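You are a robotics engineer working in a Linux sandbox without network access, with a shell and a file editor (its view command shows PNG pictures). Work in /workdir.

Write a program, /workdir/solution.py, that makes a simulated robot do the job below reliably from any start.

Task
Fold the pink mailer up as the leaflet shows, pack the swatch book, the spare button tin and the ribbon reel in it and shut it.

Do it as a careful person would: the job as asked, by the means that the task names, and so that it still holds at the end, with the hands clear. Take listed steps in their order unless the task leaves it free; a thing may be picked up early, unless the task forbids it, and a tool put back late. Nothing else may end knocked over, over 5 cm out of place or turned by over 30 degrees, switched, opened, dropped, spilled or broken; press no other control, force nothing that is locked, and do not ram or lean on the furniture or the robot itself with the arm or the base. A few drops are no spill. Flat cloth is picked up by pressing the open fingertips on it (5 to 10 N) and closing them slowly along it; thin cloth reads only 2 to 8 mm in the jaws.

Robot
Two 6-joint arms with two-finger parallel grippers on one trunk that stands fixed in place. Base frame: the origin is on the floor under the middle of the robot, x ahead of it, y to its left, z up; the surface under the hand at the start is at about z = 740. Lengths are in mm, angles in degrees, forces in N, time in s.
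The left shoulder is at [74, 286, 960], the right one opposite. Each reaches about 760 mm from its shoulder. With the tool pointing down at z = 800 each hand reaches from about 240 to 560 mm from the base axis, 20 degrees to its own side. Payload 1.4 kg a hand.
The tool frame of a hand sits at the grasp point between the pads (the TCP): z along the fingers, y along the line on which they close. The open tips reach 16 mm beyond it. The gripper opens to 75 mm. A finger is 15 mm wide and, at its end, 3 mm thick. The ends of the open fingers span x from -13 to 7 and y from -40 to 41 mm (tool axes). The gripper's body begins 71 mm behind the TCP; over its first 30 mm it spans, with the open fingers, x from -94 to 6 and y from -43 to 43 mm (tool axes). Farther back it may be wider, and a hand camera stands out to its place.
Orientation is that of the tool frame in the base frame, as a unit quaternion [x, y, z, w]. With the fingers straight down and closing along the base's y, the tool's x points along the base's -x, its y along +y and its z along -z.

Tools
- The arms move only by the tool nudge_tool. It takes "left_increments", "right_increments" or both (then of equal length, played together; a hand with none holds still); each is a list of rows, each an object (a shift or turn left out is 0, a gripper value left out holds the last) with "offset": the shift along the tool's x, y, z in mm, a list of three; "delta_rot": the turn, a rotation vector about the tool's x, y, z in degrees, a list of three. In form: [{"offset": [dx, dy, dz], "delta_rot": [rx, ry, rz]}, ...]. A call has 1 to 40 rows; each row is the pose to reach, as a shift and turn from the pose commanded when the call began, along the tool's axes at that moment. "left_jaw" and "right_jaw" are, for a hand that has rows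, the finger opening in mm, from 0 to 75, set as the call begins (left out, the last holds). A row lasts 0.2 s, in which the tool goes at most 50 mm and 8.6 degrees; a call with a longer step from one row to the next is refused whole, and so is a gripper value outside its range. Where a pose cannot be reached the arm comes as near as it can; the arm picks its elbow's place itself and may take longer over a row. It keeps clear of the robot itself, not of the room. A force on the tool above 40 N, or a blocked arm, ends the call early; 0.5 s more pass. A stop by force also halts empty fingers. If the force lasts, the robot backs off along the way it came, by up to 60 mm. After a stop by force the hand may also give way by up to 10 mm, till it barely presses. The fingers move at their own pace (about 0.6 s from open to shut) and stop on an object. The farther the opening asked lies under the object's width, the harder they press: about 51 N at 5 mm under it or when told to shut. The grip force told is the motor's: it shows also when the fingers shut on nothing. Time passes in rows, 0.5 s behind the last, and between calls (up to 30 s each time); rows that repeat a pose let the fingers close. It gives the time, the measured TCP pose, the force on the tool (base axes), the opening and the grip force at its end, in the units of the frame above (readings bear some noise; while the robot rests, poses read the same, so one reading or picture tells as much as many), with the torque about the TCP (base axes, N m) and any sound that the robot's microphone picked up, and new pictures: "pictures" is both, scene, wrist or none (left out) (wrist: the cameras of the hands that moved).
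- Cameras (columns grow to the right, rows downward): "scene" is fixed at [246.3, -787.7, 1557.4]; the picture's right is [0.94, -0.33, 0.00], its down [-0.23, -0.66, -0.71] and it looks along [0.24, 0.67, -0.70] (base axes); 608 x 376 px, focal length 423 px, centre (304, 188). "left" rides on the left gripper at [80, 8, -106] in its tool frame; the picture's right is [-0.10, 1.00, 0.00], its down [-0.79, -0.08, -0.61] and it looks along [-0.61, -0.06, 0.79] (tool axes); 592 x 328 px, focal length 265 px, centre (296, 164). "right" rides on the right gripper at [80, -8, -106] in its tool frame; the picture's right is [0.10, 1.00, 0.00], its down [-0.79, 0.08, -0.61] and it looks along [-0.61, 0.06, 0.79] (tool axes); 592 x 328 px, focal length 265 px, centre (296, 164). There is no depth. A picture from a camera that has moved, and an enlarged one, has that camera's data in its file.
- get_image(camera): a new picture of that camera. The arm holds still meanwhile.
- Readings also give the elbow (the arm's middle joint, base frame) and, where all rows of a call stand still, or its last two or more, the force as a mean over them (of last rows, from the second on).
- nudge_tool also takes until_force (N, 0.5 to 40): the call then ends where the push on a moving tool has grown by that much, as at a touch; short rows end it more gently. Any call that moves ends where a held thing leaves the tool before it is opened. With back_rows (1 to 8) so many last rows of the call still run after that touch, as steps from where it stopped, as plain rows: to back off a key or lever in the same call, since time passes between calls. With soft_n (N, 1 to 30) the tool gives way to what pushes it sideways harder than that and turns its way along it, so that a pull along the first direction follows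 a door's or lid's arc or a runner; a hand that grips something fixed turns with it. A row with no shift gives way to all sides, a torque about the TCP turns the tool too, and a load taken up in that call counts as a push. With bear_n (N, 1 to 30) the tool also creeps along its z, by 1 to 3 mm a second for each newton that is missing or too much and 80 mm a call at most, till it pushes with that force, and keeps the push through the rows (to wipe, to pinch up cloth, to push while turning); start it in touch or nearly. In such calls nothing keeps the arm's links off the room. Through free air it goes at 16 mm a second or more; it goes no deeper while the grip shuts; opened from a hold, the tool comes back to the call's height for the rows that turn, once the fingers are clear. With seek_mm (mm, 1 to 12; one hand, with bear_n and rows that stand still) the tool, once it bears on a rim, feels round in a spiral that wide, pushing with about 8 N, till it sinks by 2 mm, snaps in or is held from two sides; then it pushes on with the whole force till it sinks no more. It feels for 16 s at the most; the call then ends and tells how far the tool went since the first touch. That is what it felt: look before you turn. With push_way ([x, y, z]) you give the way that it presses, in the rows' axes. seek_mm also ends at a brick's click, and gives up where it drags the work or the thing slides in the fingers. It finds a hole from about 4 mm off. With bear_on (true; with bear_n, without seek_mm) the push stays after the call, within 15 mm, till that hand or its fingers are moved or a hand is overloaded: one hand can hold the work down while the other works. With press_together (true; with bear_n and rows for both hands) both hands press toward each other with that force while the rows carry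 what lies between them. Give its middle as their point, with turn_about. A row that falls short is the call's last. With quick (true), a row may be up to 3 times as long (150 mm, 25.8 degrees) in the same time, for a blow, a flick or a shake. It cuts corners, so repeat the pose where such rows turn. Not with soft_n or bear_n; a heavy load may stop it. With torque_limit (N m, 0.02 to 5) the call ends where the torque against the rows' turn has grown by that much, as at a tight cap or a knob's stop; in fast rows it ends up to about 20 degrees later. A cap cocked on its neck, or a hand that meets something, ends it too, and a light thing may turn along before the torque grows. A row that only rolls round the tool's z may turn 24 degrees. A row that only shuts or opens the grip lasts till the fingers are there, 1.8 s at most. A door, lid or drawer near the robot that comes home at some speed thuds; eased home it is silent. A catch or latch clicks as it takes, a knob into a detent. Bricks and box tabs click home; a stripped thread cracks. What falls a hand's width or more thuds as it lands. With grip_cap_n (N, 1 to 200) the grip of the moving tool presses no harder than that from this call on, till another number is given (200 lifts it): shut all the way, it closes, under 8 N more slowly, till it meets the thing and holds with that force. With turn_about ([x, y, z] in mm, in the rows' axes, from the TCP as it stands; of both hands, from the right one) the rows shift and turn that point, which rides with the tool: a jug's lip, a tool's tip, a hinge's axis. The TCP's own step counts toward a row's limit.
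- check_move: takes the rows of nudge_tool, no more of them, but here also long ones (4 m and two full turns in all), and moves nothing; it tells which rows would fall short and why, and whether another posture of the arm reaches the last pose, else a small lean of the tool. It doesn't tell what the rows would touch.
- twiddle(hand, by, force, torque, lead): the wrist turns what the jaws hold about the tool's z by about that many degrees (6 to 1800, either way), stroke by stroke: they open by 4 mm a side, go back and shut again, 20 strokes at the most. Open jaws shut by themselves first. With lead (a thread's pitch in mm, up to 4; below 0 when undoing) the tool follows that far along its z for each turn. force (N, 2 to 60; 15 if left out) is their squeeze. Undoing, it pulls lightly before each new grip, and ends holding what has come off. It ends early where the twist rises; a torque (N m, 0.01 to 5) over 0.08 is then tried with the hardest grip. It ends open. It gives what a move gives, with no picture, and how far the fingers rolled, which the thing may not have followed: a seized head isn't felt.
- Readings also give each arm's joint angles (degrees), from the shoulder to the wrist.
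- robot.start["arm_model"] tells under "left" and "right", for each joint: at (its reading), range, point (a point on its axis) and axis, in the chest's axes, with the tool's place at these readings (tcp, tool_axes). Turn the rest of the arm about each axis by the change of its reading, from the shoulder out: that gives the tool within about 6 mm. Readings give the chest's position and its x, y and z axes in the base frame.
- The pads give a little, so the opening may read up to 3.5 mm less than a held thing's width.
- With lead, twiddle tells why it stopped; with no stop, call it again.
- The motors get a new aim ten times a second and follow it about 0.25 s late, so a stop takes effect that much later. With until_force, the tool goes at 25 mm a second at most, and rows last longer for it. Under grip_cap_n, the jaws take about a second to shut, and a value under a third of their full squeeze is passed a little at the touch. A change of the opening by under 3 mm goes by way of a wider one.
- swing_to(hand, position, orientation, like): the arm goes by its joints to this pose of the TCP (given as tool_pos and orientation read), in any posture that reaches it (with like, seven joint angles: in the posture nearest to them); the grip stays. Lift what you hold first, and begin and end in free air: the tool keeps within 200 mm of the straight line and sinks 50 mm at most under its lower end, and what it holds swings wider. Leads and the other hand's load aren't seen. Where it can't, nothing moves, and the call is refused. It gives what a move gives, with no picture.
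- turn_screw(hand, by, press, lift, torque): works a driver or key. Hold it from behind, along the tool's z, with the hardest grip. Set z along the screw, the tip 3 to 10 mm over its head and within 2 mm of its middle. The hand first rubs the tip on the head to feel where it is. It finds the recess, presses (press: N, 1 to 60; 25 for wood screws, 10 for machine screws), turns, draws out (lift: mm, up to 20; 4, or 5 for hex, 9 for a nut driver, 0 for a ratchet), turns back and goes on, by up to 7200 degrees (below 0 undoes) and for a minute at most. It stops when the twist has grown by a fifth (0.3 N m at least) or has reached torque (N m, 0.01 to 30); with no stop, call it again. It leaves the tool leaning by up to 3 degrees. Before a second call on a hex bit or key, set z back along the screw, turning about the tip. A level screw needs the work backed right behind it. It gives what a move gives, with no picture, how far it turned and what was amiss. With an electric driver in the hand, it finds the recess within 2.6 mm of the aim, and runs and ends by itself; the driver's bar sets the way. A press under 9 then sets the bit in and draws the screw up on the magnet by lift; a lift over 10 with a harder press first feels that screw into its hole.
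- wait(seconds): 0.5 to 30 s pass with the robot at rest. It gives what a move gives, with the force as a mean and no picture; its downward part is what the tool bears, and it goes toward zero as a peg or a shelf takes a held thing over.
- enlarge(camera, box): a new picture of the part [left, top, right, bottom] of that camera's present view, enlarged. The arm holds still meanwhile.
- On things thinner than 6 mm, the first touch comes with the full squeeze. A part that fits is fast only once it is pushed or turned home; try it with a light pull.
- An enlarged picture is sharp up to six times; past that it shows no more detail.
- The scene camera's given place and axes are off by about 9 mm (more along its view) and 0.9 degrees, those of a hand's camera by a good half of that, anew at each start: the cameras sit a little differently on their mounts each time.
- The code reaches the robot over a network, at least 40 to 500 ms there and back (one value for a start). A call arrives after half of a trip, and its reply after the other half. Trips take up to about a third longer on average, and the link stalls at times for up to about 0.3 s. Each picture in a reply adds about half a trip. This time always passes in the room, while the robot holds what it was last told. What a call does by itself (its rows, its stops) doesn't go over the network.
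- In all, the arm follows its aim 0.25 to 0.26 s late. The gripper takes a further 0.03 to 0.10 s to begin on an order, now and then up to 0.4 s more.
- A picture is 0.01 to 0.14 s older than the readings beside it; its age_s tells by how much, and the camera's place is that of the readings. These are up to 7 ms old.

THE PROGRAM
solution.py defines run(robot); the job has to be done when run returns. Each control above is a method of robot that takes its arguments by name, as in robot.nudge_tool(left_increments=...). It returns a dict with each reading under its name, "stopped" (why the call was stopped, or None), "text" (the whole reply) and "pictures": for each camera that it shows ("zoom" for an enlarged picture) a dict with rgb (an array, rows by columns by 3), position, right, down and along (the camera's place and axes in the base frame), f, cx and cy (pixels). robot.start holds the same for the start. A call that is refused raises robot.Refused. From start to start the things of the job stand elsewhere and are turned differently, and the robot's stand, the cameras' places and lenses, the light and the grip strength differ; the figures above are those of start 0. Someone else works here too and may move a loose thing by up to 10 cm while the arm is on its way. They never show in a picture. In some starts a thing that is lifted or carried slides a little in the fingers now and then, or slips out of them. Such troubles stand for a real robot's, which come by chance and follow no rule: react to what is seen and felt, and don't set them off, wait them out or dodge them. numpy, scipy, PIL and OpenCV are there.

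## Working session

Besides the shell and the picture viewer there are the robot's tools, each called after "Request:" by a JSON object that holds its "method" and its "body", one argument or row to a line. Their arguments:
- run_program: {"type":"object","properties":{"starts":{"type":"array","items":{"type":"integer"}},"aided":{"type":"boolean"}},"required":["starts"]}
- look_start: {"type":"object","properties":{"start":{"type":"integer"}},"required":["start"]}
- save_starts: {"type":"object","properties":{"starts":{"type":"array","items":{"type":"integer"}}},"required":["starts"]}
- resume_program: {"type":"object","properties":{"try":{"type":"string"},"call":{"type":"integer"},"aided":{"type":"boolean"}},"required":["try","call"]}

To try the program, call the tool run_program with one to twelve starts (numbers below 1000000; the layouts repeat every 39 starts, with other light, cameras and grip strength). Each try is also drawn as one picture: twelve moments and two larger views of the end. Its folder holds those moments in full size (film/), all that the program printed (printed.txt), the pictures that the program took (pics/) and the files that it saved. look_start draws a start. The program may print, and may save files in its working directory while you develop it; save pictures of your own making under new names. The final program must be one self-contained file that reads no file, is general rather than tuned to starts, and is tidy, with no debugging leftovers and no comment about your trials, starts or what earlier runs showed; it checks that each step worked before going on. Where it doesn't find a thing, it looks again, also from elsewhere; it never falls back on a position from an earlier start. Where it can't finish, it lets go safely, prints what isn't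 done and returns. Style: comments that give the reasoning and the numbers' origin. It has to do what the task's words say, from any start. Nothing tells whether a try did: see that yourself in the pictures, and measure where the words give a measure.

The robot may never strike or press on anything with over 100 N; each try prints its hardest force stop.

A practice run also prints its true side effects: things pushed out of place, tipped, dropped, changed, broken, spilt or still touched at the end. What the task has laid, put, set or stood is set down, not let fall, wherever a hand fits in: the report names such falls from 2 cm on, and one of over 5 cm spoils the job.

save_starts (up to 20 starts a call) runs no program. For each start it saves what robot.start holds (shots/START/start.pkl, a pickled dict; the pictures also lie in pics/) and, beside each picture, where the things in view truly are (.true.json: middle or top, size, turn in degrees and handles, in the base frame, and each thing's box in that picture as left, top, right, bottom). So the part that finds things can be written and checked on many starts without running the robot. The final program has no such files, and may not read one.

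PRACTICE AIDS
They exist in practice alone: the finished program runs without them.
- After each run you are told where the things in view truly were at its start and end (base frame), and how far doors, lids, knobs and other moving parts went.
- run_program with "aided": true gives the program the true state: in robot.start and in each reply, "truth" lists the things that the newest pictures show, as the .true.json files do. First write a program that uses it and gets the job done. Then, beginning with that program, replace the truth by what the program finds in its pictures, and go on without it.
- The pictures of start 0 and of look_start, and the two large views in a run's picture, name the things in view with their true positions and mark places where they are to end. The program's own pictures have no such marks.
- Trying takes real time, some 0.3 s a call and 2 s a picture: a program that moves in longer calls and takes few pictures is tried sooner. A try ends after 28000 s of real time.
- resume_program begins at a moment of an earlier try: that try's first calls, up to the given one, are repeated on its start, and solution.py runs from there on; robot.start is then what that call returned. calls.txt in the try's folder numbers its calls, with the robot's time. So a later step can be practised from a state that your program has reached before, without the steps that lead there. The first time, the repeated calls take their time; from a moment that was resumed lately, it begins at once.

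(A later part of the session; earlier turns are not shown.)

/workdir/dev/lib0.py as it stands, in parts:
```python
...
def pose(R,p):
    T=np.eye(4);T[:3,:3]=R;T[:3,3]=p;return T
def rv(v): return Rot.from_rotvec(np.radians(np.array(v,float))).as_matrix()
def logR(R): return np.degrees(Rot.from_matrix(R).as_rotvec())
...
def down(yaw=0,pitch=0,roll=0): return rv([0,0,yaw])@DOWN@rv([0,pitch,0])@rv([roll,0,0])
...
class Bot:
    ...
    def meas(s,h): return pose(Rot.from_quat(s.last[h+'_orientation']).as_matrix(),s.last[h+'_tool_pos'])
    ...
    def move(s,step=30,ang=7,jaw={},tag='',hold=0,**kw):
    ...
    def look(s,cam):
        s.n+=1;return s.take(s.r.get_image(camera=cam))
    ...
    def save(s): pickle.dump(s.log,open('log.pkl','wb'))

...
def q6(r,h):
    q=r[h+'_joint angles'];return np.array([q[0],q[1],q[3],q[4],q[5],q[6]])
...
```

```bash
cd /workdir; cat > dev/model0.py <<'E'
import numpy as np,cv2
from lib0 import *
TH=2.8
def sym(h): return h+[(-x,y) for x,y in h[::-1]]
def build():
    P={}
    def add(n,par,piv,ax,poly): P[n]=dict(par=par,piv=np.array([*piv,0.]),ax=np.array([*ax,0.]),poly=np.array(poly,float))
    add('floor',None,(0,0),(0,0),sym([(93.2,-56.5),(93.2,56.5)]))
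    add('front',"floor",(0,-56.5),(-1,0),sym([(0.01,-118.3),(7.8,-121.5),(11,-129.3),(90.7,-129.3),(90.7,-56.5)]))
    add('back','floor',(0,56.5),(1,0),sym([(90.6,56.5),(90.6,129.6)]))
    add('lid','back',(0,129.6),(1,0),sym([(83,129.6),(83,239.2)]))
    add('tuck','lid',(0,239.2),(1,0),sym([(77.7,239.2),(77.7,283.5),(76,291.8),(71.3,299),(64.2,303.9),(55.8,305.6)]))
    for n,s in(('R',1),('L',-1)):
        def side(name,par,x,poly): add(name+n,par,(s*x,0),(0,-s),[(s*a,b) for a,b in poly][::s])
        ear=[(90,59.8),(138.9,59.8),(142.9,63.8),(142.9,111.5),(117.5,125.7),(90,127.4)]
        side('bear','back',90,ear);side('fear','front',90,[(a,-b) for a,b in ear][::-1])
        side('outer','floor',93.2,[(93.2,-56.3),(98.2,-57.9),(166.4,-57.9),(166.4,57.9),(98.2,57.9),(93.2,56.3)])
        side('top','outer'+n,166.4,[(166.4,-53.9),(173.2,-53.9),(173.2,53.9),(166.4,53.9)])
        side('inner','top'+n,173.2,[(173.2,-53.9),(245,-50.6),(245,50.6),(173.2,53.9)])
        side('wing','lid',82,[(82,132.2),(92.3,133.6),(103.4,137.6),(115.9,145.4),(132.5,161.1),(146.4,178.5),(146.4,210),(82,232.8)])
    return P
PAN=build()
def frames(ang):
    F={}
    for n,p in PAN.items():
        if p['par'] is None: F[n]=np.eye(4);continue
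        R=rv(p['ax']*ang.get(n,0));F[n]=F[p['par']]@pose(R,p['piv']-R@p['piv'])
    return F
def inside(poly,q):
    a=poly[:,None,:];b=np.roll(poly,-1,0)[:,None,:]
    c=((a[...,1]>q[:,1])!=(b[...,1]>q[:,1]))&(q[:,0]<(b[...,0]-a[...,0])*(q[:,1]-a[...,1])/(b[...,1]-a[...,1]+1e-12)+a[...,0])
    return c.sum(0)%2==1
def outline(step=5):
    pts=[];nor=[]
    for n,p in PAN.items():
        for a,b in zip(p['poly'],np.roll(p['poly'],-1,0)):
            l=np.linalg.norm(b-a);k=int(l/step)
            if k<1: continue
            t=(b-a)/l
            for i in range(k): pts.append(a+(b-a)*(i+.5)/k);nor.append([t[1],-t[0]])
    pts=np.array(pts);nor=np.array(nor);ok=np.ones(len(pts),bool)
    for p in PAN.values(): ok&=~inside(p['poly'],pts+nor*6)&~inside(p['poly'],pts+nor*1)
    return pts[ok],nor[ok]
def camT(c): return pose(np.c_[c['right'],c['down'],c['along']],c['position'])
def proj(c,C,P):
    d=(P-C[:3,3])@C[:3,:3];return d[...,:2]/np.maximum(d[...,2:],1)*c['f']+[c['cx']-.5,c['cy']-.5]
def pinkness(rgb):
    f=rgb.astype('f4');return (f[...,0]+f[...,2]-2*f[...,1])/(f.sum(-1)+30)
def samp(im,uv): return cv2.remap(im,uv[...,0].astype('f4'),uv[...,1].astype('f4'),cv2.INTER_LINEAR,borderMode=cv2.BORDER_REPLICATE)
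def fitflat(c,M):
    """camera pose from the flat blank at M"""
    from scipy.optimize import least_squares
    o,n=outline();P=np.c_[o,np.full(len(o),TH/2)]@M[:3,:3].T+M[:3,3];N=np.c_[n,0*n[:,0]]@M[:3,:3].T
    C0=camT(c);k=pinkness(c['rgb']);lum=c['rgb'].astype('f4').mean(-1)
    hi=np.percentile(k,93);tab=np.median(k[k<hi*.4]);H,W=k.shape
    x=np.zeros(6);CC=lambda x:pose(rv(x[:3])@C0[:3,:3],C0[:3,3]+x[3:])
    for rad in(30,20,12,8,5,3,3):
        u=proj(c,CC(x),P);t=proj(c,CC(x),P+np.cross([0,0,1],N))-u;m=np.c_[t[:,1],-t[:,0]];m/=np.linalg.norm(m,axis=1)[:,None]
        m*=np.sign(((proj(c,CC(x),P+N)-u)*m).sum(1))[:,None]
        s=np.arange(-rad-3,rad+3.1,.5);uv=u[:,None]+m[:,None]*s[None,:,None]
        v=samp(k,uv);l=samp(lum,uv)
        g=(v[:,:-4]-v[:,4:]);g[:,:4]=0;g[:,-4:]=0;j=g.argmax(1);r=np.arange(len(j))
        gm,gp=g[r,np.maximum(j-1,0)],g[r,np.minimum(j+1,g.shape[1]-1)];d=s[j+2]+.5*np.clip(.5*(gp-gm)/(2*g[r,j]-gm-gp+1e-9),-.5,.5)
        ok=(g[r,j]>.35*(hi-tab))&(l[r,np.minimum(j+9,len(s)-1)]>.5*l[r,np.maximum(j-2,0)])&(u[:,0]>3)&(u[:,0]<W-3)&(u[:,1]>3)&(u[:,1]<H-3)
        tg=u+m*d[:,None]
        f=lambda x:np.r_[((proj(c,CC(x),P[ok])-tg[ok])*m[ok]).sum(1),x[:3]/4,x[3:]/15]
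        rr=least_squares(f,x,loss='cauchy',f_scale=max(.5,rad/6));x=rr.x
    return CC(x),ok.sum(),np.median(np.abs(rr.fun))
E
cat > dev/err.py <<'E'
import sys;sys.path.insert(0,'/workdir/dev')
from model0 import *
L=pickle.load(open('/workdir/runs/004_start33/log.pkl','rb'))
M=pose(rv([0,0,-82.3]),[383,31,741.4])
for h in('right','left'):
 for i,r in enumerate(L):
    c=(r.get('pictures') or {}).get(h)
    if not c: continue
    C,n,e=fitflat(c,M);C0=camT(c);T=pose(Rot.from_quat(r[h+'_orientation']).as_matrix(),r[h+'_tool_pos'])
    Tt=C@np.linalg.inv(C0)@T
    print(i,h,n,round(e,2),'q',q6(r,h),'dR',logR(C[:3,:3]@C0[:3,:3].T),'tool',logR(T[:3,:3].T@Tt[:3,:3]),'dcam',C[:3,3]-C0[:3,3],'dtcp',Tt[:3,3]-T[:3,3])
E
python3 dev/err.py
```

```text
0 right 144 0.3 q [-37.   24.6  80.6  74.2  90.6 -36.8] dR [2.2 2.5 2. ] tool [-2.1  2.5 -2.1] dcam [18.6  3.5 -5. ] dtcp [13.5 10.2 -8. ]
2 right 159 0.25 q [-4.5 25.3 68.5 85.7 90.1 -4.6] dR [-0.1  2.3  1.5] tool [ 0.1  2.3 -1.5] dcam [11.3  3.  -3.9] dtcp [ 6.9  4.7 -6.9]
3 right 231 0.3 q [43.4 37.3 61.5 80.8 89.4 43.3] dR [-2.7  1.6  1.7] tool [ 2.7  1.6 -1.6] dcam [16.8 -4.1 -4.5] dtcp [13.7 -6.8 -7. ]
4 right 156 0.13 q [37.3 59.5 32.  82.2 89.5 37.5] dR [-4.1  3.5  1.8] tool [ 4.   3.6 -1.8] dcam [  9.3  -6.3 -12.7] dtcp [  2.7 -10.9 -18.9]
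5 right 186 0.23 q [45.8 63.3 27.9 81.7 89.8 19.6] dR [-2.7  0.7  1.3] tool [ 2.   1.9 -1.4] dcam [15.5 -2.5 -4.6] dtcp [13.2 -5.4 -8. ]
6 right 179 0.32 q [ 43.3  11.9 111.6  55.7  90.  -13. ] dR [-2.8  1.5  1.8] tool [ 0.3  3.1 -1.8] dcam [17.   5.8 -0.3] dtcp [12.   1.8 -4.7]
7 right 227 0.21 q [ 38.1  -7.1 147.6  10.6  81.1 -16.3] dR [-3.2  1.1  1.3] tool [ 0.1  3.3 -1.6] dcam [15.4  4.9 -1. ] dtcp [11.9  3.2 -8.2]
8 right 122 0.29 q [ 42.9  15.6 119.9  43.7  89.8 -13.8] dR [-2.4  1.7  1.8] tool [-0.1  3.  -1.8] dcam [18.7  3.6 -1. ] dtcp [13.3  0.2 -5.1]
9 right 189 0.21 q [ 16.7  -7.8 151.1   8.9  68.2  54.9] dR [-2.1  1.8  1.4] tool [ 2.7  1.1 -0.9] dcam [13.6 -1.7 -9.1] dtcp [ 10.6  -2.3 -12.9]
10 right 58 0.28 q [ 35.2  38.3  89.8  83.8 101.5  72. ] dR [-1.3  2.9  1.5] tool [ 2.7  0.6 -2.2] dcam [13.7 -9.3  3.8] dtcp [ 11.3 -10.5   4. ]
11 right 79 0.29 q [ 12.6  18.5 111.6  49.7  90.3  75.2] dR [-1.3  1.2  2.1] tool [ 1.6 -0.6 -2.1] dcam [ -0.7  -6.3 -12.1] dtcp [ -0.5  -7.2 -11.4]
12 right 193 0.29 q [38.4 21.6 83.  74.6 89.8 72.5] dR [-2.5  1.6  1.5] tool [ 3.  -0.  -1.5] dcam [11.6 -8.8 -7.2] dtcp [  9.5 -11.7  -7.6]
13 right 174 0.29 q [38.4 21.7 82.9 74.5 89.8 72.5] dR [-2.4  1.8  1.6] tool [ 3.   0.1 -1.6] dcam [ 11.8 -10.   -7.7] dtcp [  9.6 -12.6  -8.2]
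14 right 214 0.24 q [38.4 22.  82.6 74.8 89.8 72.1] dR [-2.7  1.8  1.6] tool [ 3.3  0.  -1.6] dcam [12.2 -8.2 -6.8] dtcp [  9.9 -11.3  -7.2]
0 left 260 0.26 q [33.7 19.9 87.  72.  89.4 33.4] dR [0.2 4.1 2.8] tool [-0.2  4.  -2.9] dcam [14.7  5.  -0.3] dtcp [ 7.3  9.2 -5.8]
2 left 188 0.26 q [-5.9  3.4 97.7 79.5 90.  -5.7] dR [-3.2  3.3  2.8] tool [ 3.2  3.3 -2.7] dcam [12.1 -3.5 -4. ] dtcp [ 6.3 -5.9 -7.9]
16 left 235 0.3 q [43.6 37.2 61.5 80.6 89.5 43.4] dR [0.9 3.8 2.9] tool [-0.9  3.8 -2.9] dcam [17.4  7.3 -0.3] dtcp [10.5 12.9 -5.5]
17 left 177 0.17 q [37.2 58.8 33.  80.5 89.6 37.4] dR [2.4 6.6 2.5] tool [-2.7  6.4 -2.8] dcam [  9.1   9.7 -10.9] dtcp [ -2.1  17.7 -21.1]
18 left 144 0.3 q [46.9 62.3 29.3 81.  89.8 17.5] dR [1.3 3.9 2.9] tool [ 0.4  3.9 -3.1] dcam [11.8  9.6 -3.3] dtcp [ 7.7 15.4 -9.4]
19 left 220 0.26 q [ 43.2  12.2 111.7  55.7  90.  -16.5] dR [0.7 4.3 2.7] tool [ 3.3  2.8 -2.7] dcam [ 5.5  6.7 -3.9] dtcp [ 0.8  9.5 -7.1]
20 left 92 0.53 q [ 36.6  -5.9 146.9  11.   78.8 -20.4] dR [ 5.  -0.1  1.6] tool [-3.1  4.3 -0. ] dcam [-15.4   6.6  19.7] dtcp [-12.3  13.1  10.6]
21 left 147 0.33 q [ 42.9  15.6 119.8  43.2  89.8 -17.4] dR [0.3 4.2 2.9] tool [ 3.4  2.4 -3. ] dcam [ 6.5  7.8 -4.5] dtcp [ 2.4 10.1 -7.3]
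22 left 194 0.27 q [ 15.9  -5.5 149.1   9.8  67.   51.1] dR [-1.4  5.2  1.7] tool [-1.4  3.3 -4.3] dcam [17.3  2.6  0.7] dtcp [ 9.9  3.5 -7.9]
23 left 74 0.21 q [ 35.8  39.3  88.1  83.9 102.9  69.7] dR [1.2 3.5 3.5] tool [-2.8  3.9 -1.6] dcam [24.1  9.1  0.7] dtcp [13.1 13.3  0.3]
24 left 126 0.26 q [ 13.1  20.9 108.2  51.2  90.3  72.4] dR [-0.7  3.7  2.6] tool [-2.9  2.5 -2.5] dcam [15.6  7.3 -3.7] dtcp [ 5.6  7.9 -7.2]
25 left 217 0.31 q [39.  22.2 82.3 74.5 90.  69.8] dR [0.8 3.6 2.8] tool [-2.6  2.6 -2.9] dcam [19.3 10.  -3.1] dtcp [10.9 15.  -6.9]
26 left 213 0.28 q [39.  22.4 81.8 74.7 90.  69.6] dR [1.  3.7 2.9] tool [-2.8  2.6 -2.9] dcam [19.6  9.4 -2.7] dtcp [10.8 14.8 -6.6]
27 left 203 0.27 q [39.  22.4 81.8 74.7 90.  69.6] dR [0.6 3.6 2.8] tool [-2.4  2.7 -2.8] dcam [18.8 12.7 -3.6] dtcp [10.4 17.2 -7.6]
```

```bash
cd /workdir; cat > solution.py <<'E'
import sys,os
sys.path.insert(0,'/workdir/dev')
from model0 import *
def run(robot):
    b=Bot(robot); b.scene=c=robot.start['pictures']['scene']
    try: go(b,robot)
    finally: b.save()
def jmove(b,h,T,**kw):
    qa=ik(h,b.cmd[h])[0];qb=ik(h,T)[0];n=int(np.abs(qb-qa).max()/5)+1
    return b.move(**{h:[fk(h,qa+(qb-qa)*(i+1)/n) for i in range(n)]},step=45,ang=8,**kw)
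def go(b,robot):
    rng=np.random.default_rng(1)
    park={h:pose(down(30*SIDE[h]),[330,430*SIDE[h],950]) for h in SIDE}
    for h in SIDE: jmove(b,h,park[h])
    b.look('scene')
    m=b.truth['pink mailer'];M=pose(rv([0,0,m['yaw']]),m['centre'])
    o,n=outline();P=np.c_[o,0*o[:,0]]@M[:3,:3].T+M[:3,3]
    for h in SIDE:
        c=robot.start['pictures'][h];X=np.linalg.inv(pose(Rot.from_quat(robot.start[h+'_orientation']).as_matrix(),robot.start[h+'_tool_pos']))@camT(c)
        k=0
        while k<45:
            ax=rng.normal(size=2);ax*=rng.uniform(0,45)/np.linalg.norm(ax)
            T=pose(rv([*ax,0])@down(rng.uniform(-70,130)*-SIDE[h]),[rng.uniform(240,520),rng.uniform(-100,300)*SIDE[h],rng.uniform(830,950)])
            q,mm=ik(h,T)
            if mm<8: continue
            qa=ik(h,b.cmd[h])[0]
            path=[fk(h,qa+(q-qa)*t) for t in np.linspace(0,1,12)]
            if min(p[2,3] for p in path)<815 or min((p@X)[0,3] for p in path)<190 or min(p[0,3] for p in path)<220 or min(ik(h,p)[1] for p in path[1:])<3: continue
            u=proj(c,T@X,P);vis=(u[:,0]>0)&(u[:,0]<592)&(u[:,1]>0)&(u[:,1]<np.where(abs(u[:,0]-296)<80,280,170))
            if vis.sum()<170: continue
            r=jmove(b,h,T,pictures='wrist');k+=1
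            if any('reach' in x or 'clear' in x for x in r): print([r[x] for x in r if 'reach' in x or 'clear' in x]);b.cmd[h]=b.meas(h)
        jmove(b,h,park[h])
E
cat > dev/rp.sh <<'E'
#!/bin/bash
ls -d /workdir/runs/* | sort | tail -${1:-1}
E
chmod +x dev/rp.sh
```

```text
(no output)
```

Request:
{"method": "run_program", "body": {
  "starts": [1,20],
  "aided": true
}}

```text
start 1: the program ran to its end; ended at 326 s after 95 calls; force stops 0; side effects: none; picture: runs/007_start1/film.png
truly, at the start (base frame, mm): pink mailer middle [345.0, -17.0, 741.0], turned -91.0 degrees; swatch book middle [463.0, 406.0, 748.0], turned 6.0 degrees; pink mailer inside top [349.0, -17.0, 743.0], turned -91.0 degrees; spare button tin middle [465.0, -368.0, 748.0], turned -126.0 degrees; ribbon reel middle [474.0, -256.0, 748.0], turned 5.0 degrees; pink mailer right wall top middle [341.0, -187.0, 741.0], turned to 0.0 degrees (shut 90.0, open 0.0); pink mailer right inner wall middle [340.0, -226.0, 741.0], turned to 0.0 degrees (shut 90.0, open 0.0); pink mailer left front ear middle [256.0, 100.0, 741.0], turned to -0.0 degrees (shut 90.0, open 0.0); pink mailer right outer wall middle [342.0, -147.0, 741.0], turned to -0.0 degrees (shut 90.0, open 0.0); pink mailer front wall middle [252.0, -15.0, 741.0], turned to -0.0 degrees (shut 90.0, open 0.0); pink mailer left outer wall middle [348.0, 113.0, 741.0], turned to -0.0 degrees (shut 90.0, open 0.0); pink mailer right front ear middle [251.0, -130.0, 741.0], turned to -0.0 degrees (shut 90.0, open 0.0); pink mailer right back ear middle [434.0, -134.0, 741.0], turned to 0.0 degrees (shut 90.0, open 0.0); pink mailer left wall top middle [349.0, 153.0, 741.0], turned to 0.0 degrees (shut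 90.0, open 0.0); pink mailer left inner wall middle [350.0, 192.0, 741.0], turned to 0.0 degrees (shut 90.0, open 0.0); pink mailer left back ear middle [440.0, 96.0, 741.0], turned to 0.0 degrees (shut 90.0, open 0.0)
truly, at the end (base frame, mm): pink mailer middle [345.0, -17.0, 741.0], turned -91.0 degrees; swatch book middle [463.0, 406.0, 748.0], turned 6.0 degrees; pink mailer inside top [349.0, -17.0, 743.0], turned -91.0 degrees; spare button tin middle [465.0, -368.0, 748.0], turned -126.0 degrees; ribbon reel middle [474.0, -256.0, 748.0], turned 5.0 degrees; pink mailer right inner wall middle [340.0, -226.0, 741.0], turned to 0.0 degrees (shut 90.0, open 0.0); pink mailer left inner wall middle [350.0, 192.0, 741.0], turned to 0.0 degrees (shut 90.0, open 0.0); pink mailer right wall top middle [341.0, -187.0, 741.0], turned to 0.0 degrees (shut 90.0, open 0.0); pink mailer left wall top middle [349.0, 153.0, 741.0], turned to 0.0 degrees (shut 90.0, open 0.0); pink mailer right outer wall middle [342.0, -147.0, 741.0], turned to -0.0 degrees (shut 90.0, open 0.0); pink mailer left outer wall middle [348.0, 113.0, 741.0], turned to -0.0 degrees (shut 90.0, open 0.0); pink mailer right front ear middle [251.0, -130.0, 741.0], turned to -0.0 degrees (shut 90.0, open 0.0); pink mailer right back ear middle [434.0, -134.0, 741.0], turned to 0.0 degrees (shut 90.0, open 0.0); leaflet middle [695.0, -324.0, 873.0], turned -96.0 degrees; pink mailer left front ear middle [256.0, 100.0, 741.0], turned to -0.0 degrees (shut 90.0, open 0.0); pink mailer left back ear middle [440.0, 96.0, 741.0], turned to 0.0 degrees (shut 90.0, open 0.0)
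truly, parts that move: pink mailer right wall top turns from 90 (shut) to 0 (open) degrees: 0 at the start, 0 to 0 on the way, 0 at the end; pink mailer right inner wall turns from 90 (shut) to 0 (open) degrees: 0 at the start, 0 to 0 on the way, 0 at the end; pink mailer left front ear turns from 90 (shut) to 0 (open) degrees: -0 at the start, -0 to -0 on the way, -0 at the end; pink mailer right outer wall turns from 90 (shut) to 0 (open) degrees: -0 at the start, -0 to -0 on the way, -0 at the end; pink mailer front wall turns from 90 (shut) to 0 (open) degrees: -0 at the start, -0 to -0 on the way, -0 at the end; pink mailer left outer wall turns from 90 (shut) to 0 (open) degrees: -0 at the start, -0 to -0 on the way, -0 at the end; pink mailer right front ear turns from 90 (shut) to 0 (open) degrees: -0 at the start, -0 to -0 on the way, -0 at the end; pink mailer right back ear turns from 90 (shut) to 0 (open) degrees: 0 at the start, 0 to 0 on the way, 0 at the end
3.2 -254.8  838. ] err[ 2.9 -0.8  1.2] rot[-0.6 -1.   0.8] F[-0.8  0.6  0.1] o=75.0 stop=None
[75]  r t=249.4 pos[ 374.  -181.   865.2] err[-0.6  0.5 -1.3] rot[ 0.1  0.8 -0.3] F[ 0.4 -1.  -0.7] o=75.0 stop=None
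[76]  r t=251.7 pos[ 471.8 -248.   873.4] err[-1.4 -0.5  0.5] rot[-0.7 -0.4  0.3] F[-2.7 -0.5 -0.8] o=75.0 stop=None
[77]  r t=255.9 pos[299.2 -48.1 921. ] err[ 1.2 -1.  -5.3] rot[-0.1  0.8  0.2] F[0.9 0.2 0.2] o=75.0 stop=None
[78]  r t=260.7 pos[ 315.1 -242.4  845.3] err[ 0.3  2.7 -0.1] rot[ 0.3  0.4 -0.2] F[0.7 1.4 0.1] o=75.0 stop=None
[79]  r t=263.6 pos[290.9 -92.  895.7] err[ 9.  -5.5  9.4] rot[-0.6 -2.   0.2] F[ 2.7 -1.1  2.3] o=74.8 stop=None
[80]  r t=271.6 pos[322.8 -88.7 898.1] err[ 0.2 -0.5 -3.3] rot[-1.   0.3  0.1] F[ 0.4  0.6 -0.7] o=75.0 stop=None
[81]  r t=276.9 pos[ 380.7 -138.3  940.2] err[-0.8 -0.5 -4.1] rot[ 0.2  0.4 -0.3] F[-0.4  0.   0.2] o=75.0 stop=None
[82]  r t=282.3 pos[346.1 -89.7 834.4] err[ 1.2  1.2 -1.3] rot[0.2 0.4 0.1] F[1.2 1.6 0. ] o=75.0 stop=None
[83]  r t=285.8 pos[ 309.4 -167.8  928.2] err[ 2.6  0.2 -0.8] rot[-0.7  0.1 -0.3] F[0.1 0.4 0.5] o=75.0 stop=None
[84]  r t=289.2 pos[ 280.1 -258.1  946. ] err[-1.1  0.6 -3. ] rot[ 0.2  0.8 -0.5] F[-0.2 -0.8 -0.6] o=75.0 stop=None
[85]  r t=291.1 pos[ 388.2 -105.9  926.3] err[-4.4 -2.7 -1. ] rot[-0.1  0.6  0.2] F[-0.7 -0.8  0.2] o=75.0 stop=None
[86]  r t=293.3 pos[423.5 -86.2 927.1] err[-1.1 -2.6  1.8] rot[-0.1 -0.5 -0.6] F[-1.1 -0.6 -0.7] o=75.0 stop=None
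[87]  r t=295.9 pos[ 301.1 -259.1  949.1] err[4.2 1.6 0.5] rot[-0.5 -0.9 -0.2] F[1.2 0.2 0.5] o=75.0 stop=None
[88]  r t=298.4 pos[ 308.9 -118.1  934.8] err[ 0.7  1.  -0.2] rot[ 0.2  0.7 -0.2] F[ 0.8 -0.4  0.2] o=75.0 stop=None
[89]  r t=303.3 pos[341.3  -8.5 893.7] err[-0.7 -1.1  2.2] rot[ 0.2 -0.7  0.6] F[-0.4 -0.4 -0.2] o=75.0 stop=None
[90]  r t=307.9 pos[ 331.  -212.6  870.7] err[1.7 0.9 1.7] rot[-0.1  0.1 -0.4] F[ 0.4  0.6 -0.8] o=75.0 stop=None
[91]  r t=310.9 pos[ 334.3 -280.8  886.8] err[-2.4  0.4 -0.3] rot[-0.5  0.2 -0. ] F[-1.   0.4 -1.2] o=75.0 stop=None
[92]  r t=316.8 pos[402.7 -96.9 871.8] err[-3.2 -2.6  0.8] rot[0.1 0.1 0.4] F[-1.  -0.4 -0.4] o=75.0 stop=None
[93]  r t=318.6 pos[ 320.3 -169.3  856.9] err[ 2.8  1.  -2.1] rot[-0.9 -0.3 -0.4] F[ 1.4  0.5 -0.1] o=75.0 stop=None
[94]  r t=322.2 pos[366.   93.7 941.5] err[-0.2 -0.2  2.8] rot[ 0.6 -0.2  0.1] F[-1.4 -3.2 -1.1] o=75.0 stop=None
[95]  r t=326.2 pos[ 334.4 -432.3  948. ] err[ 4.4 -2.3 -2. ] rot[-0.6 -0.1 -0.2] F[ 1.  -1.1  0. ] o=75.0 stop=None

start 20: the program ran to its end; ended at 361 s after 95 calls; force stops 0; side effects: none; picture: runs/007_start20/film.png
truly, at the start (base frame, mm): pink mailer middle [320.0, 1.0, 741.0], turned -88.0 degrees; swatch book middle [516.0, 305.0, 748.0], turned 72.0 degrees; pink mailer inside top [324.0, 1.0, 743.0], turned -88.0 degrees; spare button tin middle [236.0, -213.0, 748.0], turned -39.0 degrees; ribbon reel middle [472.0, -276.0, 748.0], turned -47.0 degrees; pink mailer left outer wall middle [315.0, 131.0, 741.0], turned to -0.0 degrees (shut 90.0, open 0.0); pink mailer left wall top middle [313.0, 170.0, 741.0], turned to 0.0 degrees (shut 90.0, open 0.0); pink mailer right inner wall middle [329.0, -208.0, 741.0],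 turned to 0.0 degrees (shut 90.0, open 0.0); pink mailer right wall top middle [328.0, -169.0, 741.0], turned to 0.0 degrees (shut 90.0, open 0.0); pink mailer left front ear middle [224.0, 112.0, 741.0], turned to -0.0 degrees (shut 90.0, open 0.0); pink mailer left inner wall middle [312.0, 210.0, 741.0], turned to 0.0 degrees (shut 90.0, open 0.0); pink mailer left back ear middle [407.0, 120.0, 741.0], turned to 0.0 degrees (shut 90.0, open 0.0); pink mailer right outer wall middle [326.0, -129.0, 741.0], turned to -0.0 degrees (shut 90.0, open 0.0); pink mailer right back ear middle [417.0, -110.0, 741.0], turned to 0.0 degrees (shut 90.0, open 0.0); pink mailer front wall middle [228.0, -3.0, 741.0], turned to 0.0 degrees (shut 90.0, open 0.0); pink mailer back wall middle [414.0, 5.0, 741.0], turned to -0.0 degrees (shut 90.0, open 0.0)
truly, at the end (base frame, mm): pink mailer middle [320.0, 1.0, 741.0], turned -88.0 degrees; swatch book middle [516.0, 305.0, 748.0], turned 72.0 degrees; pink mailer inside top [324.0, 1.0, 743.0], turned -88.0 degrees; spare button tin middle [236.0, -213.0, 748.0], turned -39.0 degrees; ribbon reel middle [472.0, -276.0, 748.0], turned -47.0 degrees; pink mailer right inner wall middle [329.0, -208.0, 741.0], turned to 0.0 degrees (shut 90.0, open 0.0); pink mailer left inner wall middle [312.0, 210.0, 741.0], turned to 0.0 degrees (shut 90.0, open 0.0); pink mailer right wall top middle [328.0, -169.0, 741.0], turned to 0.0 degrees (shut 90.0, open 0.0); pink mailer left wall top middle [313.0, 170.0, 741.0], turned to 0.0 degrees (shut 90.0, open 0.0); pink mailer right outer wall middle [326.0, -129.0, 741.0], turned to -0.0 degrees (shut 90.0, open 0.0); pink mailer left outer wall middle [315.0, 131.0, 741.0], turned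 to -0.0 degrees (shut 90.0, open 0.0); pink mailer left back ear middle [407.0, 120.0, 741.0], turned to 0.0 degrees (shut 90.0, open 0.0); leaflet middle [693.0, -320.0, 873.0], turned -83.0 degrees; pink mailer right front ear middle [234.0, -118.0, 741.0], turned to -0.0 degrees (shut 90.0, open 0.0); pink mailer right back ear middle [417.0, -110.0, 741.0], turned to 0.0 degrees (shut 90.0, open 0.0); pink mailer left front ear middle [224.0, 112.0, 741.0], turned to -0.0 degrees (shut 90.0, open 0.0)
truly, parts that move: pink mailer left outer wall turns from 90 (shut) to 0 (open) degrees: -0 at the start, -0 to -0 on the way, -0 at the end; pink mailer left wall top turns from 90 (shut) to 0 (open) degrees: 0 at the start, 0 to 0 on the way, 0 at the end; pink mailer right inner wall turns from 90 (shut) to 0 (open) degrees: 0 at the start, 0 to 0 on the way, 0 at the end; pink mailer right wall top turns from 90 (shut) to 0 (open) degrees: 0 at the start, 0 to 0 on the way, 0 at the end; pink mailer left front ear turns from 90 (shut) to 0 (open) degrees: -0 at the start, -0 to -0 on the way, -0 at the end; pink mailer left inner wall turns from 90 (shut) to 0 (open) degrees: 0 at the start, 0 to 0 on the way, 0 at the end; pink mailer left back ear turns from 90 (shut) to 0 (open) degrees: 0 at the start, 0 to 0 on the way, 0 at the end; pink mailer right outer wall turns from 90 (shut) to 0 (open) degrees: -0 at the start, -0 to -0 on the way, -0 at the end
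8  874.6] err[-1.5 -2.3  1.7] rot[-0.5 -0.6  0.4] F[-0.1 -1.   0.2] o=75.0 stop=None
[75]  r t=276.4 pos[299.4 -46.8 921.2] err[ 1.4  0.3 -5.1] rot[0.3 0.7 0.1] F[1.3 0.7 0.2] o=75.0 stop=None
[76]  r t=281.7 pos[ 314.3 -243.8  844.1] err[-0.5  1.3 -1.3] rot[ 0.1  0.8 -0.2] F[-0.1  0.6 -0.3] o=75.0 stop=None
[77]  r t=285.0 pos[280.2 -88.6 885. ] err[-1.7 -2.1 -1.3] rot[ 0.3  0.8 -0.2] F[ 0.  -1.1 -0.5] o=75.0 stop=None
[78]  r t=293.5 pos[322.  -88.9 897.8] err[-0.6 -0.7 -3.6] rot[-0.9  0.3  0.4] F[ 2.  -0.1  0.5] o=75.0 stop=None
[79]  r t=299.2 pos[ 380.5 -138.9  938.3] err[-1.  -1.1 -6. ] rot[-0.2  0.7 -0.8] F[ 0.2 -0.9  0.4] o=75.0 stop=None
[80]  r t=302.5 pos[325.7   0.2 904.8] err[ 0.3 -1.   2.2] rot[0.4 0.2 0.5] F[-1.2 -2.2 -1. ] o=75.0 stop=None
[81]  r t=306.4 pos[342.1 -89.2 832.4] err[-2.8  1.7 -3.3] rot[-0.5  0.8  1. ] F[ 1.2  1.  -0.3] o=75.0 stop=None
[82]  r t=310.3 pos[ 309.6 -168.3  927.3] err[ 2.8 -0.3 -1.7] rot[-0.7  0.1 -0.1] F[ 1.   0.5 -1.3] o=75.0 stop=None
[83]  r t=314.2 pos[ 280.3 -258.2  945.2] err[-0.9  0.5 -3.8] rot[ 0.3  0.7 -0.5] F[-1.1 -0.3 -0.5] o=75.0 stop=None
[84]  r t=316.5 pos[ 389.  -105.4  926.2] err[-3.6 -2.2 -1.1] rot[-0.2  0.5  0.7] F[-1.3  0.1 -0.2] o=75.0 stop=None
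[85]  r t=319.1 pos[424.7 -86.  927.3] err[ 0.1 -2.4  2. ] rot[ 0.1 -0.4 -0.6] F[-1.   0.6  0.5] o=75.0 stop=None
[86]  r t=322.2 pos[ 299.3 -260.7  949.6] err[2.4 0.  1. ] rot[-0.5  0.  -0.2] F[-0.3  0.6  0.5] o=75.0 stop=None
[87]  r t=325.1 pos[ 308.7 -117.6  934.8] err[ 0.5  1.5 -0.2] rot[-0.1  0.7 -0.4] F[0.6 0.5 0.5] o=75.0 stop=None
[88]  r t=330.4 pos[341.3  -7.7 893.5] err[-0.7 -0.3  2. ] rot[-0.2 -0.4  0.8] F[-2.2 -0.5 -0.1] o=75.0 stop=None
[89]  r t=335.5 pos[ 329.8 -214.4  868.1] err[ 0.5 -0.9 -0.9] rot[-0.6  0.5 -0.2] F[0.7 0.4 0.1] o=75.0 stop=None
[90]  r t=338.9 pos[ 334.4 -280.5  886.6] err[-2.3  0.7 -0.5] rot[-0.2 -0.1 -0.4] F[-0.5  0.4 -1.2] o=75.0 stop=None
[91]  r t=344.9 pos[ 327.2 -103.9  876.7] err[-1.8 -3.4  0.1] rot[-0.7 -0.1  0.3] F[ 0.7 -1.1 -0.3] o=75.0 stop=None
[92]  r t=350.0 pos[ 422.3 -106.5  869. ] err[-0.3 -1.1 -4.1] rot[ 0.1  1.1 -0.5] F[ 0.5  0.2 -0.2] o=75.0 stop=None
[93]  r t=354.7 pos[ 315.8 -171.6  858.6] err[-1.7 -1.3 -0.4] rot[-0.5 -0.4  0.7] F[-2.  -0.4 -0.2] o=75.0 stop=None
[94]  r t=357.8 pos[435.1 -28.2 847.8] err[-0.7  0.8  3.6] rot[ 0.3  0.  -0.5] F[-3.1 -0.6  0.1] o=75.0 stop=None
[95]  r t=361.2 pos[ 333.2 -431.2  946.8] err[ 3.2 -1.2 -3.2] rot[ 0.2 -0.4  0.8] F[ 1.  -0.5  0.4] o=75.0 stop=None
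```

```bash
cd /workdir; sed -i 's/^    return CC(x),ok.sum(),np.median(np.abs(rr.fun))/    good=np.abs(rr.fun[:-6])<1;fitflat.obs=(P[ok][good],tg[ok][good],m[ok][good])\n    return CC(x),ok.sum(),np.median(np.abs(rr.fun))/' dev/model0.py
cat > dev/cal1.py <<'E'
import sys;sys.path.insert(0,'/workdir/dev')
from model0 import *
out={}
for run,M in(('007_start1',pose(rv([0,0,-91.3]),[345,-17,741.4])),('007_start20',pose(rv([0,0,-87.7]),[320,1,741.4]))):
  L=pickle.load(open(f'/workdir/runs/{run}/log.pkl','rb'))
  for h in SIDE:
    D=[]
    for i,r in enumerate(L):
        c=(r.get('pictures') or {}).get(h)
        if not c: continue
        T=pose(Rot.from_quat(r[h+'_orientation']).as_matrix(),r[h+'_tool_pos'])
        C,n,e=fitflat(c,M);P,tg,m=fitflat.obs
        D.append(dict(i=i,q=q6(r,h),qp=q6(L[i-1],h),qc=ik(h,r['cmd'][h])[0],T=T,C=C,C0=camT(c),n=len(P),e=e,P=P,tg=tg,m=m,c={k:c[k] for k in('f','cx','cy')}))
    out[run,h]=D;print(run,h,len(D),np.median([d['n'] for d in D]),np.round(np.percentile([d['e'] for d in D],[50,90,100]),2)*10,D[0]['c'])
    X=np.array([np.linalg.inv(d['T'])@d['C0'] for d in D]);print(X.mean(0)[:3]*[100,100,100,1],X.std(0)[:3,3])
pickle.dump(out,open('dev/cal1.pkl','wb'))
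E
python3 dev/cal1.py
cat > dev/cal2.py <<'E'
import sys;sys.path.insert(0,'/workdir/dev')
from model0 import *
from scipy.optimize import least_squares
np.set_printoptions(precision=2)
out=pickle.load(open('dev/cal1.pkl','rb'))
def chain(h,q,dl=np.zeros(5)):
    s=SIDE[h];A=[];P=[]
    A.append(np.array([0,0,-s*1.]));P.append(np.array([60,300.*s,960]))
    R=rv([0,0,-s*q[0]]);p=P[0]+R@[20,0,0];P.append(p);A.append(R[:,1])
    R=R@rv([0,q[1],0]);p=p+R@[0,0,264+dl[0]];P.append(p);A.append(R[:,1])
    R=R@rv([0,q[2]-90,0]);p=p+R@[245+dl[1],0,60];P.append(p);A.append(R[:,1])
    R=R@rv([0,q[3],0]);p=p+R@[74+dl[2],0,0];P.append(p);A.append(s*R[:,2])
    R=R@rv([0,0,s*(q[4]-90)]);P.append(p);A.append(-s*R[:,0]);R=R@rv([-s*q[5],0,0]);p=p+R@[166.3,0,-44]
    return pose(R@R0,p),np.array(P),np.array(A)
def grav(h,q):
    T,P,A=chain(h,q);g=np.array([0,0,-9.81e-3])
    com=[(1,(P[1]+P[2])/2,1.5),(2,(P[2]+P[3])/2,1.0),(3,(P[3]+P[4])/2,.45),(4,P[4]+T[:3,2]*20,.4),(5,P[4]+T[:3,2]*80,.7)]
    return np.array([sum(A[j]@np.cross(c-P[j],m*g) for k,c,m in com if k>=j) for j in range(6)])
if __name__=='__main__':
 for key,D in out.items():
    h=key[1];D=[d for d in D if d['e']<.4 and d['n']>100]
    X=np.linalg.inv(D[0]['T'])@D[0]['C0']
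    for d in D: d['g']=grav(h,d['q'])
    sig=np.r_[[3]*6,[1]*3,[8]*3,[1]*6,[1]*6,[2]*3,[1]*3,[5]*3,[1]*6,[.02]*6]
    def cam(x,d):
        dq=x[:6]+x[12:18]*d['g']+x[18:24]*np.tanh(d['g']/.15)+x[33:39]*np.tanh((d['qc']-d['q'])/.15)+x[39:45]*(d['q']-[20,20,100,50,90,20])
        T=chain(h,d['q']+dq,x[24:27])[0];B=np.array([60,300*SIDE[h],960]);R=rv(x[27:30])
        return pose(R,B-R@B+x[30:33])@T@X@pose(rv(x[6:9]),x[9:12])
    for name,use in(('off+cam',np.r_[0:12]),('+flex',np.r_[0:18]),('+flex+base',np.r_[0:18,27:33]),('+play',np.r_[0:24,27:33]),('+len',np.r_[0:33]),('+dir',np.r_[0:39]),('+scale',np.r_[0:45])):
        def full(y): x=np.zeros(45);x[use]=y;return x
        def res(y):
            x=full(y);return np.concatenate([((proj(d['c'],cam(x,d),d['P'][::3])-d['tg'][::3])*d['m'][::3]).sum(1)*.5 for d in D]+[y/sig[use]])
        r=least_squares(res,np.zeros(len(use)),loss='soft_l1',f_scale=1,max_nfev=8);x=full(r.x)
        E=np.array([(cam(x,d)@np.linalg.inv(X))[:3,3]-(d['C']@np.linalg.inv(X))[:3,3] for d in D])
        print(key,name,'rms px %.2f'%(2*r.fun.std()),'tcp',np.median(abs(E),0)*1.48)
    print(' off',x[:6],'cam',x[6:12],'\n flex',x[12:18],'play',x[18:24],'len',x[24:27],'base',x[27:33],'\n dir',x[33:39],'scale%',x[39:]*100)
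E
time python3 dev/cal2.py
```

```text
Traceback (most recent call last):
  File "/workdir/dev/cal1.py", line 13, in <module>
    D.append(dict(i=i,q=q6(r,h),qp=q6(L[i-1],h),qc=ik(h,r['cmd'][h])[0],T=T,C=C,C0=camT(c),n=len(P),e=e,P=P,tg=tg,m=m,c={k:c[k] for k in('f','cx','cy')}))
                                   ~~^^^^^^^^^^
  File "/workdir/dev/lib0.py", line 78, in q6
    q=r[h+'_joint angles'];return np.array([q[0],q[1],q[3],q[4],q[5],q[6]])
      ~^^^^^^^^^^^^^^^^^^^
KeyError: 'left_joint angles'
Traceback (most recent call last):
  File "/workdir/dev/cal2.py", line 5, in <module>
    out=pickle.load(open('dev/cal1.pkl','rb'))
                    ~~~~^^^^^^^^^^^^^^^^^^^^^
FileNotFoundError: [Errno 2] No such file or directory: 'dev/cal1.pkl'

real	0m0.577s
user	0m0.629s
sys	0m0.058s
```

```bash
cd /workdir; sed -i "s/qp=q6(L\[i-1\],h),//" dev/cal1.py; python3 dev/cal1.py; time python3 dev/cal2.py
```

```text
007_start1 left 46 209.5 [2.9 3.2 3.8] {'f': 264.8, 'cx': 296.0, 'cy': 164.0}
[[  -9.7  -78.7  -61.    79.8]
 [  99.5   -7.7   -6.     7.5]
 [   0.   -61.3   79.  -106.6]] [0.3 0.3 0.2]
007_start1 right 46 185.0 [2.6 3.2 3.6] {'f': 264.8, 'cx': 296.0, 'cy': 164.0}
[[   9.8  -78.7  -60.9   80.7]
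 [  99.5    7.8    6.    -7.3]
 [   0.1  -61.2   79.1 -105.1]] [0.9 1.4 0.5]
007_start20 left 46 175.0 [2.5 3.2 3.7] {'f': 264.8, 'cx': 296.0, 'cy': 164.0}
[[  -9.7  -78.7  -60.9   79.1]
 [  99.5   -7.7   -6.     7.6]
 [   0.   -61.2   79.1 -106.3]] [0.3 0.3 0.2]
007_start20 right 46 190.5 [2.5 3.  3.1] {'f': 264.8, 'cx': 296.0, 'cy': 164.0}
[[   9.8  -78.7  -60.9   79.9]
 [  99.5    7.7    6.    -8.9]
 [  -0.   -61.2   79.1 -105.1]] [1.1 0.7 0.5]
('007_start1', 'left') off+cam rms px 1.63 tcp [1.95 2.02 1.8 ]
('007_start1', 'left') +flex rms px 1.29 tcp [1.14 1.87 1.37]
('007_start1', 'left') +flex+base rms px 1.01 tcp [1.23 1.35 0.81]
('007_start1', 'left') +play rms px 0.99 tcp [1.17 1.33 0.75]
('007_start1', 'left') +len rms px 0.99 tcp [1.24 1.29 0.71]
('007_start1', 'left') +dir rms px 0.78 tcp [1.25 1.06 0.76]
('007_start1', 'left') +scale rms px 5.32 tcp [4.01 3.26 5.2 ]
 off [-0.6  -0.04  0.06  0.05 -0.91  0.7 ] cam [ 0.08  0.16 -0.78  0.01 -0.05 -0.07] 
 flex [ 0.   -0.21  0.37  0.04 -0.    0.  ] play [-0.   -0.04  0.06  0.07 -0.03  0.  ] len [ 0.01 -0.03 -0.01] base [-0.21  0.09  0.6  -0.02  0.05  0.01] 
 dir [-0.15  0.02  0.1  -0.05 -0.19  0.31] scale% [ 0.71  1.63 -2.17 -2.09 -0.26 -5.36]
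('007_start1', 'right') off+cam rms px 3.05 tcp [5.22 6.41 5.22]
('007_start1', 'right') +flex rms px 2.73 tcp [7.31 6.18 3.57]
('007_start1', 'right') +flex+base rms px 2.44 tcp [6.46 5.11 3.33]
('007_start1', 'right') +play rms px 2.17 tcp [5.13 4.35 4.34]
('007_start1', 'right') +len rms px 2.12 tcp [5.15 4.36 3.75]
('007_start1', 'right') +dir rms px 2.40 tcp [6.37 4.85 3.85]
('007_start1', 'right') +scale rms px 4.37 tcp [ 9.14  5.38 16.28]
 off [ 0.48 -0.05 -0.07 -0.17 -0.12 -0.27] cam [ 0.06 -0.12 -0.37 -0.02 -0.02  0.  ] 
 flex [ 0.   -0.28 -0.25 -0.01  0.   -0.  ] play [-0.   -0.05 -0.07 -0.04 -0.01 -0.  ] len [-0.01 -0.    0.02] base [ 0.05  0.    0.48 -0.03  0.04 -0.02] 
 dir [-0.1   0.07  0.06 -0.04  0.01 -0.12] scale% [ 3.46  8.83  0.57 -3.26 -2.47  2.68]
('007_start20', 'left') off+cam rms px 1.90 tcp [3.25 2.1  2.38]
('007_start20', 'left') +flex rms px 1.31 tcp [1.8  2.25 2.02]
('007_start20', 'left') +flex+base rms px 1.18 tcp [1.46 1.73 1.43]
('007_start20', 'left') +play rms px 1.16 tcp [2.   1.5  1.08]
('007_start20', 'left') +len rms px 1.15 tcp [1.96 1.5  1.06]
('007_start20', 'left') +dir rms px 1.01 tcp [1.63 1.66 1.  ]
('007_start20', 'left') +scale rms px 3.66 tcp [ 4.31  2.17 11.13]
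 off [ 0.41 -0.03 -0.02 -0.05 -0.24 -0.29] cam [-0.09 -0.33  0.23 -0.04  0.01  0.01] 
 flex [-0.   -0.18 -0.07 -0.    0.    0.  ] play [-0.   -0.03 -0.02  0.04  0.   -0.  ] len [-0.   -0.01  0.  ] base [-0.04 -0.06 -0.41 -0.02 -0.03 -0.  ] 
 dir [-0.03 -0.07 -0.01 -0.03 -0.12 -0.17] scale% [ 2.34  4.83 -0.26 -3.06 -0.21  3.41]
('007_start20', 'right') off+cam rms px 1.30 tcp [1.71 1.91 2.22]
('007_start20', 'right') +flex rms px 1.67 tcp [6.26 4.91 2.9 ]
('007_start20', 'right') +flex+base rms px 1.68 tcp [6.14 5.24 2.86]
('007_start20', 'right') +play rms px 1.34 tcp [3.75 3.49 2.24]
('007_start20', 'right') +len rms px 1.33 tcp [3.72 3.54 2.24]
('007_start20', 'right') +dir rms px 1.22 tcp [3.87 3.7  2.25]
('007_start20', 'right') +scale rms px 2.88 tcp [5.04 5.06 3.33]
 off [-0.13  0.    0.01 -0.02 -0.17  0.13] cam [ 0.07  0.18  0.22  0.03 -0.02 -0.01] 
 flex [-0.    0.05  0.09  0.01 -0.    0.  ] play [ 0.    0.    0.01  0.07  0.   -0.  ] len [-0.01  0.    0.01] base [ 0.04  0.03 -0.13 -0.   -0.   -0.01] 
 dir [-0.06 -0.04 -0.03 -0.04 -0.01  0.06] scale% [-0.45 -0.55 -0.44 -0.54  0.77 -2.13]
real	0m31.271s
user	0m47.782s
sys	0m0.125s
```

```bash
cd /workdir; cat > dev/gn.py <<'E'
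import numpy as np
def gn(res,x,sig,nprior=0,it=8,scale=1.):
    for k in range(it):
        r=res(x);J=np.array([(res(x+e*sig*1e-3)-r)*1e3 for e in np.eye(len(x))]).T
        w=1/(1+(r/(scale*max(1,8/2**k)))**2)
        H=J.T@(J*w[:,None])+np.eye(len(x));x=x-sig*np.linalg.solve(H,J.T@(w*r)+x/sig)
    return x,res(x),np.sqrt(np.diag(np.linalg.inv(H)))*sig
E
python3 - <<'E'
s=open('/workdir/dev/cal2.py').read()
s=s.replace("*.5 for d in D]+[y/sig[use]])","for d in D])").replace("r=least_squares(res,np.zeros(len(use)),loss='soft_l1',f_scale=1,max_nfev=8);x=full(r.x)","y,rr,sd=gn(res,np.zeros(len(use)),sig[use]);x=full(y)").replace("2*r.fun.std()","1.48*np.median(abs(rr))").replace("from scipy.optimize import least_squares","from gn import gn")
open('/workdir/dev/cal2.py','w').write(s)
E
time python3 dev/cal2.py
cat > dev/tips.py <<'E'
import sys;sys.path.insert(0,'/workdir/dev')
from model0 import *
ims=[]
for s in range(12):
    d=pickle.load(open(f'shots/{s}/start.pkl','rb'))
    row=[]
    for h in SIDE:
        c=d['pictures'][h];T=pose(Rot.from_quat(d[h+'_orientation']).as_matrix(),d[h+'_tool_pos']);X=np.linalg.inv(T)@camT(c)
        if h=='left':print(s,c['f'],X[:3,3],end=' ')
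        im=c['rgb'].copy()
        for y in(-37.5,37.5):
            u=proj(c,X,np.array([6,y,16.]));a=(225 if y<0 else 380) ;b=128
            p=cv2.resize(im[b-20:b+20,a-20:a+20],None,fx=5,fy=5,interpolation=cv2.INTER_CUBIC)
            cv2.circle(p,(int((u[0]-a+20.5)*5),int((u[1]-b+20.5)*5)),2,(0,255,0),-1);row.append(p)
    ims.append(np.hstack(row))
Image.fromarray(np.hstack([np.vstack(ims[:4]),np.vstack(ims[4:8])])).save('dev/a.png')
E
python3 dev/tips.py
```

```text
('007_start1', 'left') off+cam rms px 1.39 tcp [1.7  2.7  1.86]
('007_start1', 'left') +flex rms px 1.20 tcp [1.03 1.96 1.32]
('007_start1', 'left') +flex+base rms px 0.83 tcp [0.95 1.28 0.83]
('007_start1', 'left') +play rms px 0.78 tcp [0.97 1.25 0.74]
('007_start1', 'left') +len rms px 0.73 tcp [0.62 1.31 0.78]
('007_start1', 'left') +dir rms px 0.56 tcp [0.52 0.73 0.7 ]
('007_start1', 'left') +scale rms px 0.55 tcp [0.54 0.74 0.69]
 off [-0.49  0.25  0.52 -0.49 -2.21  5.42] cam [ 1.04  0.27 -0.45 -2.68  2.31 -9.46] 
 flex [ 0.   -0.01 -0.07  0.38 -0.09  0.  ] play [0.   0.03 0.06 0.11 0.2  0.  ] len [-1.05 -2.42 -0.32] base [ 0.23 -0.45  0.05  0.9   4.52 -1.77] 
 dir [-0.15 -0.06 -0.01 -0.03 -0.09 -0.09] scale% [-0.15  0.3  -0.42 -0.29 -0.12  0.04]
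('007_start1', 'right') off+cam rms px 2.53 tcp [4.13 6.15 5.71]
('007_start1', 'right') +flex rms px 1.42 tcp [2.86 3.56 2.85]
('007_start1', 'right') +flex+base rms px 0.75 tcp [1.66 0.99 0.57]
('007_start1', 'right') +play rms px 0.75 tcp [1.64 1.01 0.56]
('007_start1', 'right') +len rms px 0.73 tcp [1.08 0.89 0.52]
('007_start1', 'right') +dir rms px 0.60 tcp [0.9  0.75 0.49]
('007_start1', 'right') +scale rms px 0.58 tcp [1.01 0.85 0.66]
 off [ 0.19  0.5  -1.17 -5.94 -0.52 -2.92] cam [-0.53 -0.07 -0.26 -4.98  2.46 -3.89] 
 flex [ 0.   -0.07  0.21 -0.12  1.03  0.  ] play [ 0.    0.06 -0.13  0.01  0.19  0.  ] len [-3.88 -3.39 -1.15] base [ -0.31  -0.26   0.02 -22.11   1.26   0.29] 
 dir [-0.17  0.    0.03 -0.01 -0.09 -0.07] scale% [-0.24  1.66  0.09 -0.74  1.01 -0.09]
('007_start20', 'left') off+cam rms px 1.52 tcp [2.57 3.27 2.95]
('007_start20', 'left') +flex rms px 1.14 tcp [1.48 1.94 1.9 ]
('007_start20', 'left') +flex+base rms px 0.92 tcp [0.94 1.39 0.89]
('007_start20', 'left') +play rms px 0.91 tcp [1.08 1.32 0.97]
('007_start20', 'left') +len rms px 0.83 tcp [0.77 1.2  0.9 ]
('007_start20', 'left') +dir rms px 0.64 tcp [0.68 0.79 0.79]
('007_start20', 'left') +scale rms px 0.65 tcp [0.61 0.88 0.78]
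 off [-0.12  0.33  0.78 -3.37 -1.01 -3.54] cam [-0.54 -0.33  0.29 -1.22  1.34 -2.66] 
 flex [ 0.    0.05 -0.16  0.63  0.25  0.  ] play [0.   0.04 0.09 0.17 0.11 0.  ] len [-2.84 -3.47 -1.41] base [ 0.18 -1.14  0.01 -9.89 -2.98 -1.19] 
 dir [-0.16 -0.07 -0.02 -0.08 -0.1  -0.16] scale% [-0.18  0.03  0.4   0.92 -0.5   0.04]
('007_start20', 'right') off+cam rms px 1.13 tcp [1.76 1.96 1.76]
('007_start20', 'right') +flex rms px 1.02 tcp [0.9  1.8  1.16]
('007_start20', 'right') +flex+base rms px 0.80 tcp [1.06 1.22 1.05]
('007_start20', 'right') +play rms px 0.78 tcp [0.96 1.12 0.98]
('007_start20', 'right') +len rms px 0.76 tcp [0.81 0.98 0.86]
('007_start20', 'right') +dir rms px 0.68 tcp [0.59 0.91 0.7 ]
('007_start20', 'right') +scale rms px 0.66 tcp [0.53 0.82 0.78]
 off [-0.18  0.63 -0.93 -0.11 -0.79  2.06] cam [ 0.21  0.07  0.16  4.36 -3.92 -0.16] 
 flex [ 0.   -0.07  0.29 -0.31  1.55  0.  ] play [ 0.    0.07 -0.1   0.17  0.02  0.  ] len [-3.01 -1.61  0.25] base [-0.17 -0.63 -0.02  1.52  0.05 -1.23] 
 dir [-0.14 -0.06 -0.04 -0.07 -0.1  -0.11] scale% [-0.53  1.64  0.11 -0.65  0.86 -0.06]
0 264.8 [  79.5    8.  -106.7] 1 264.8 [  79.9    8.  -106.4] 2 264.8 [  79.5    7.3 -106.9] 3 264.8 [  79.5    7.9 -106.6] 4 264.8 [  79.2    7.3 -106.1] 5 264.8 [  80.3    7.3 -106.4] 6 264.8 [  79.     8.1 -106.6] 7 264.8 [  79.2    8.3 -106.2] 8 264.8 [  79.5    8.4 -106.5] 9 264.8 [  79.3    7.4 -106.5] 10 264.8 [  79.1    8.2 -106.5] 11 264.8 [  79.6    7.2 -106.8] 
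real	0m35.129s
user	0m49.893s
sys	0m0.171s
```

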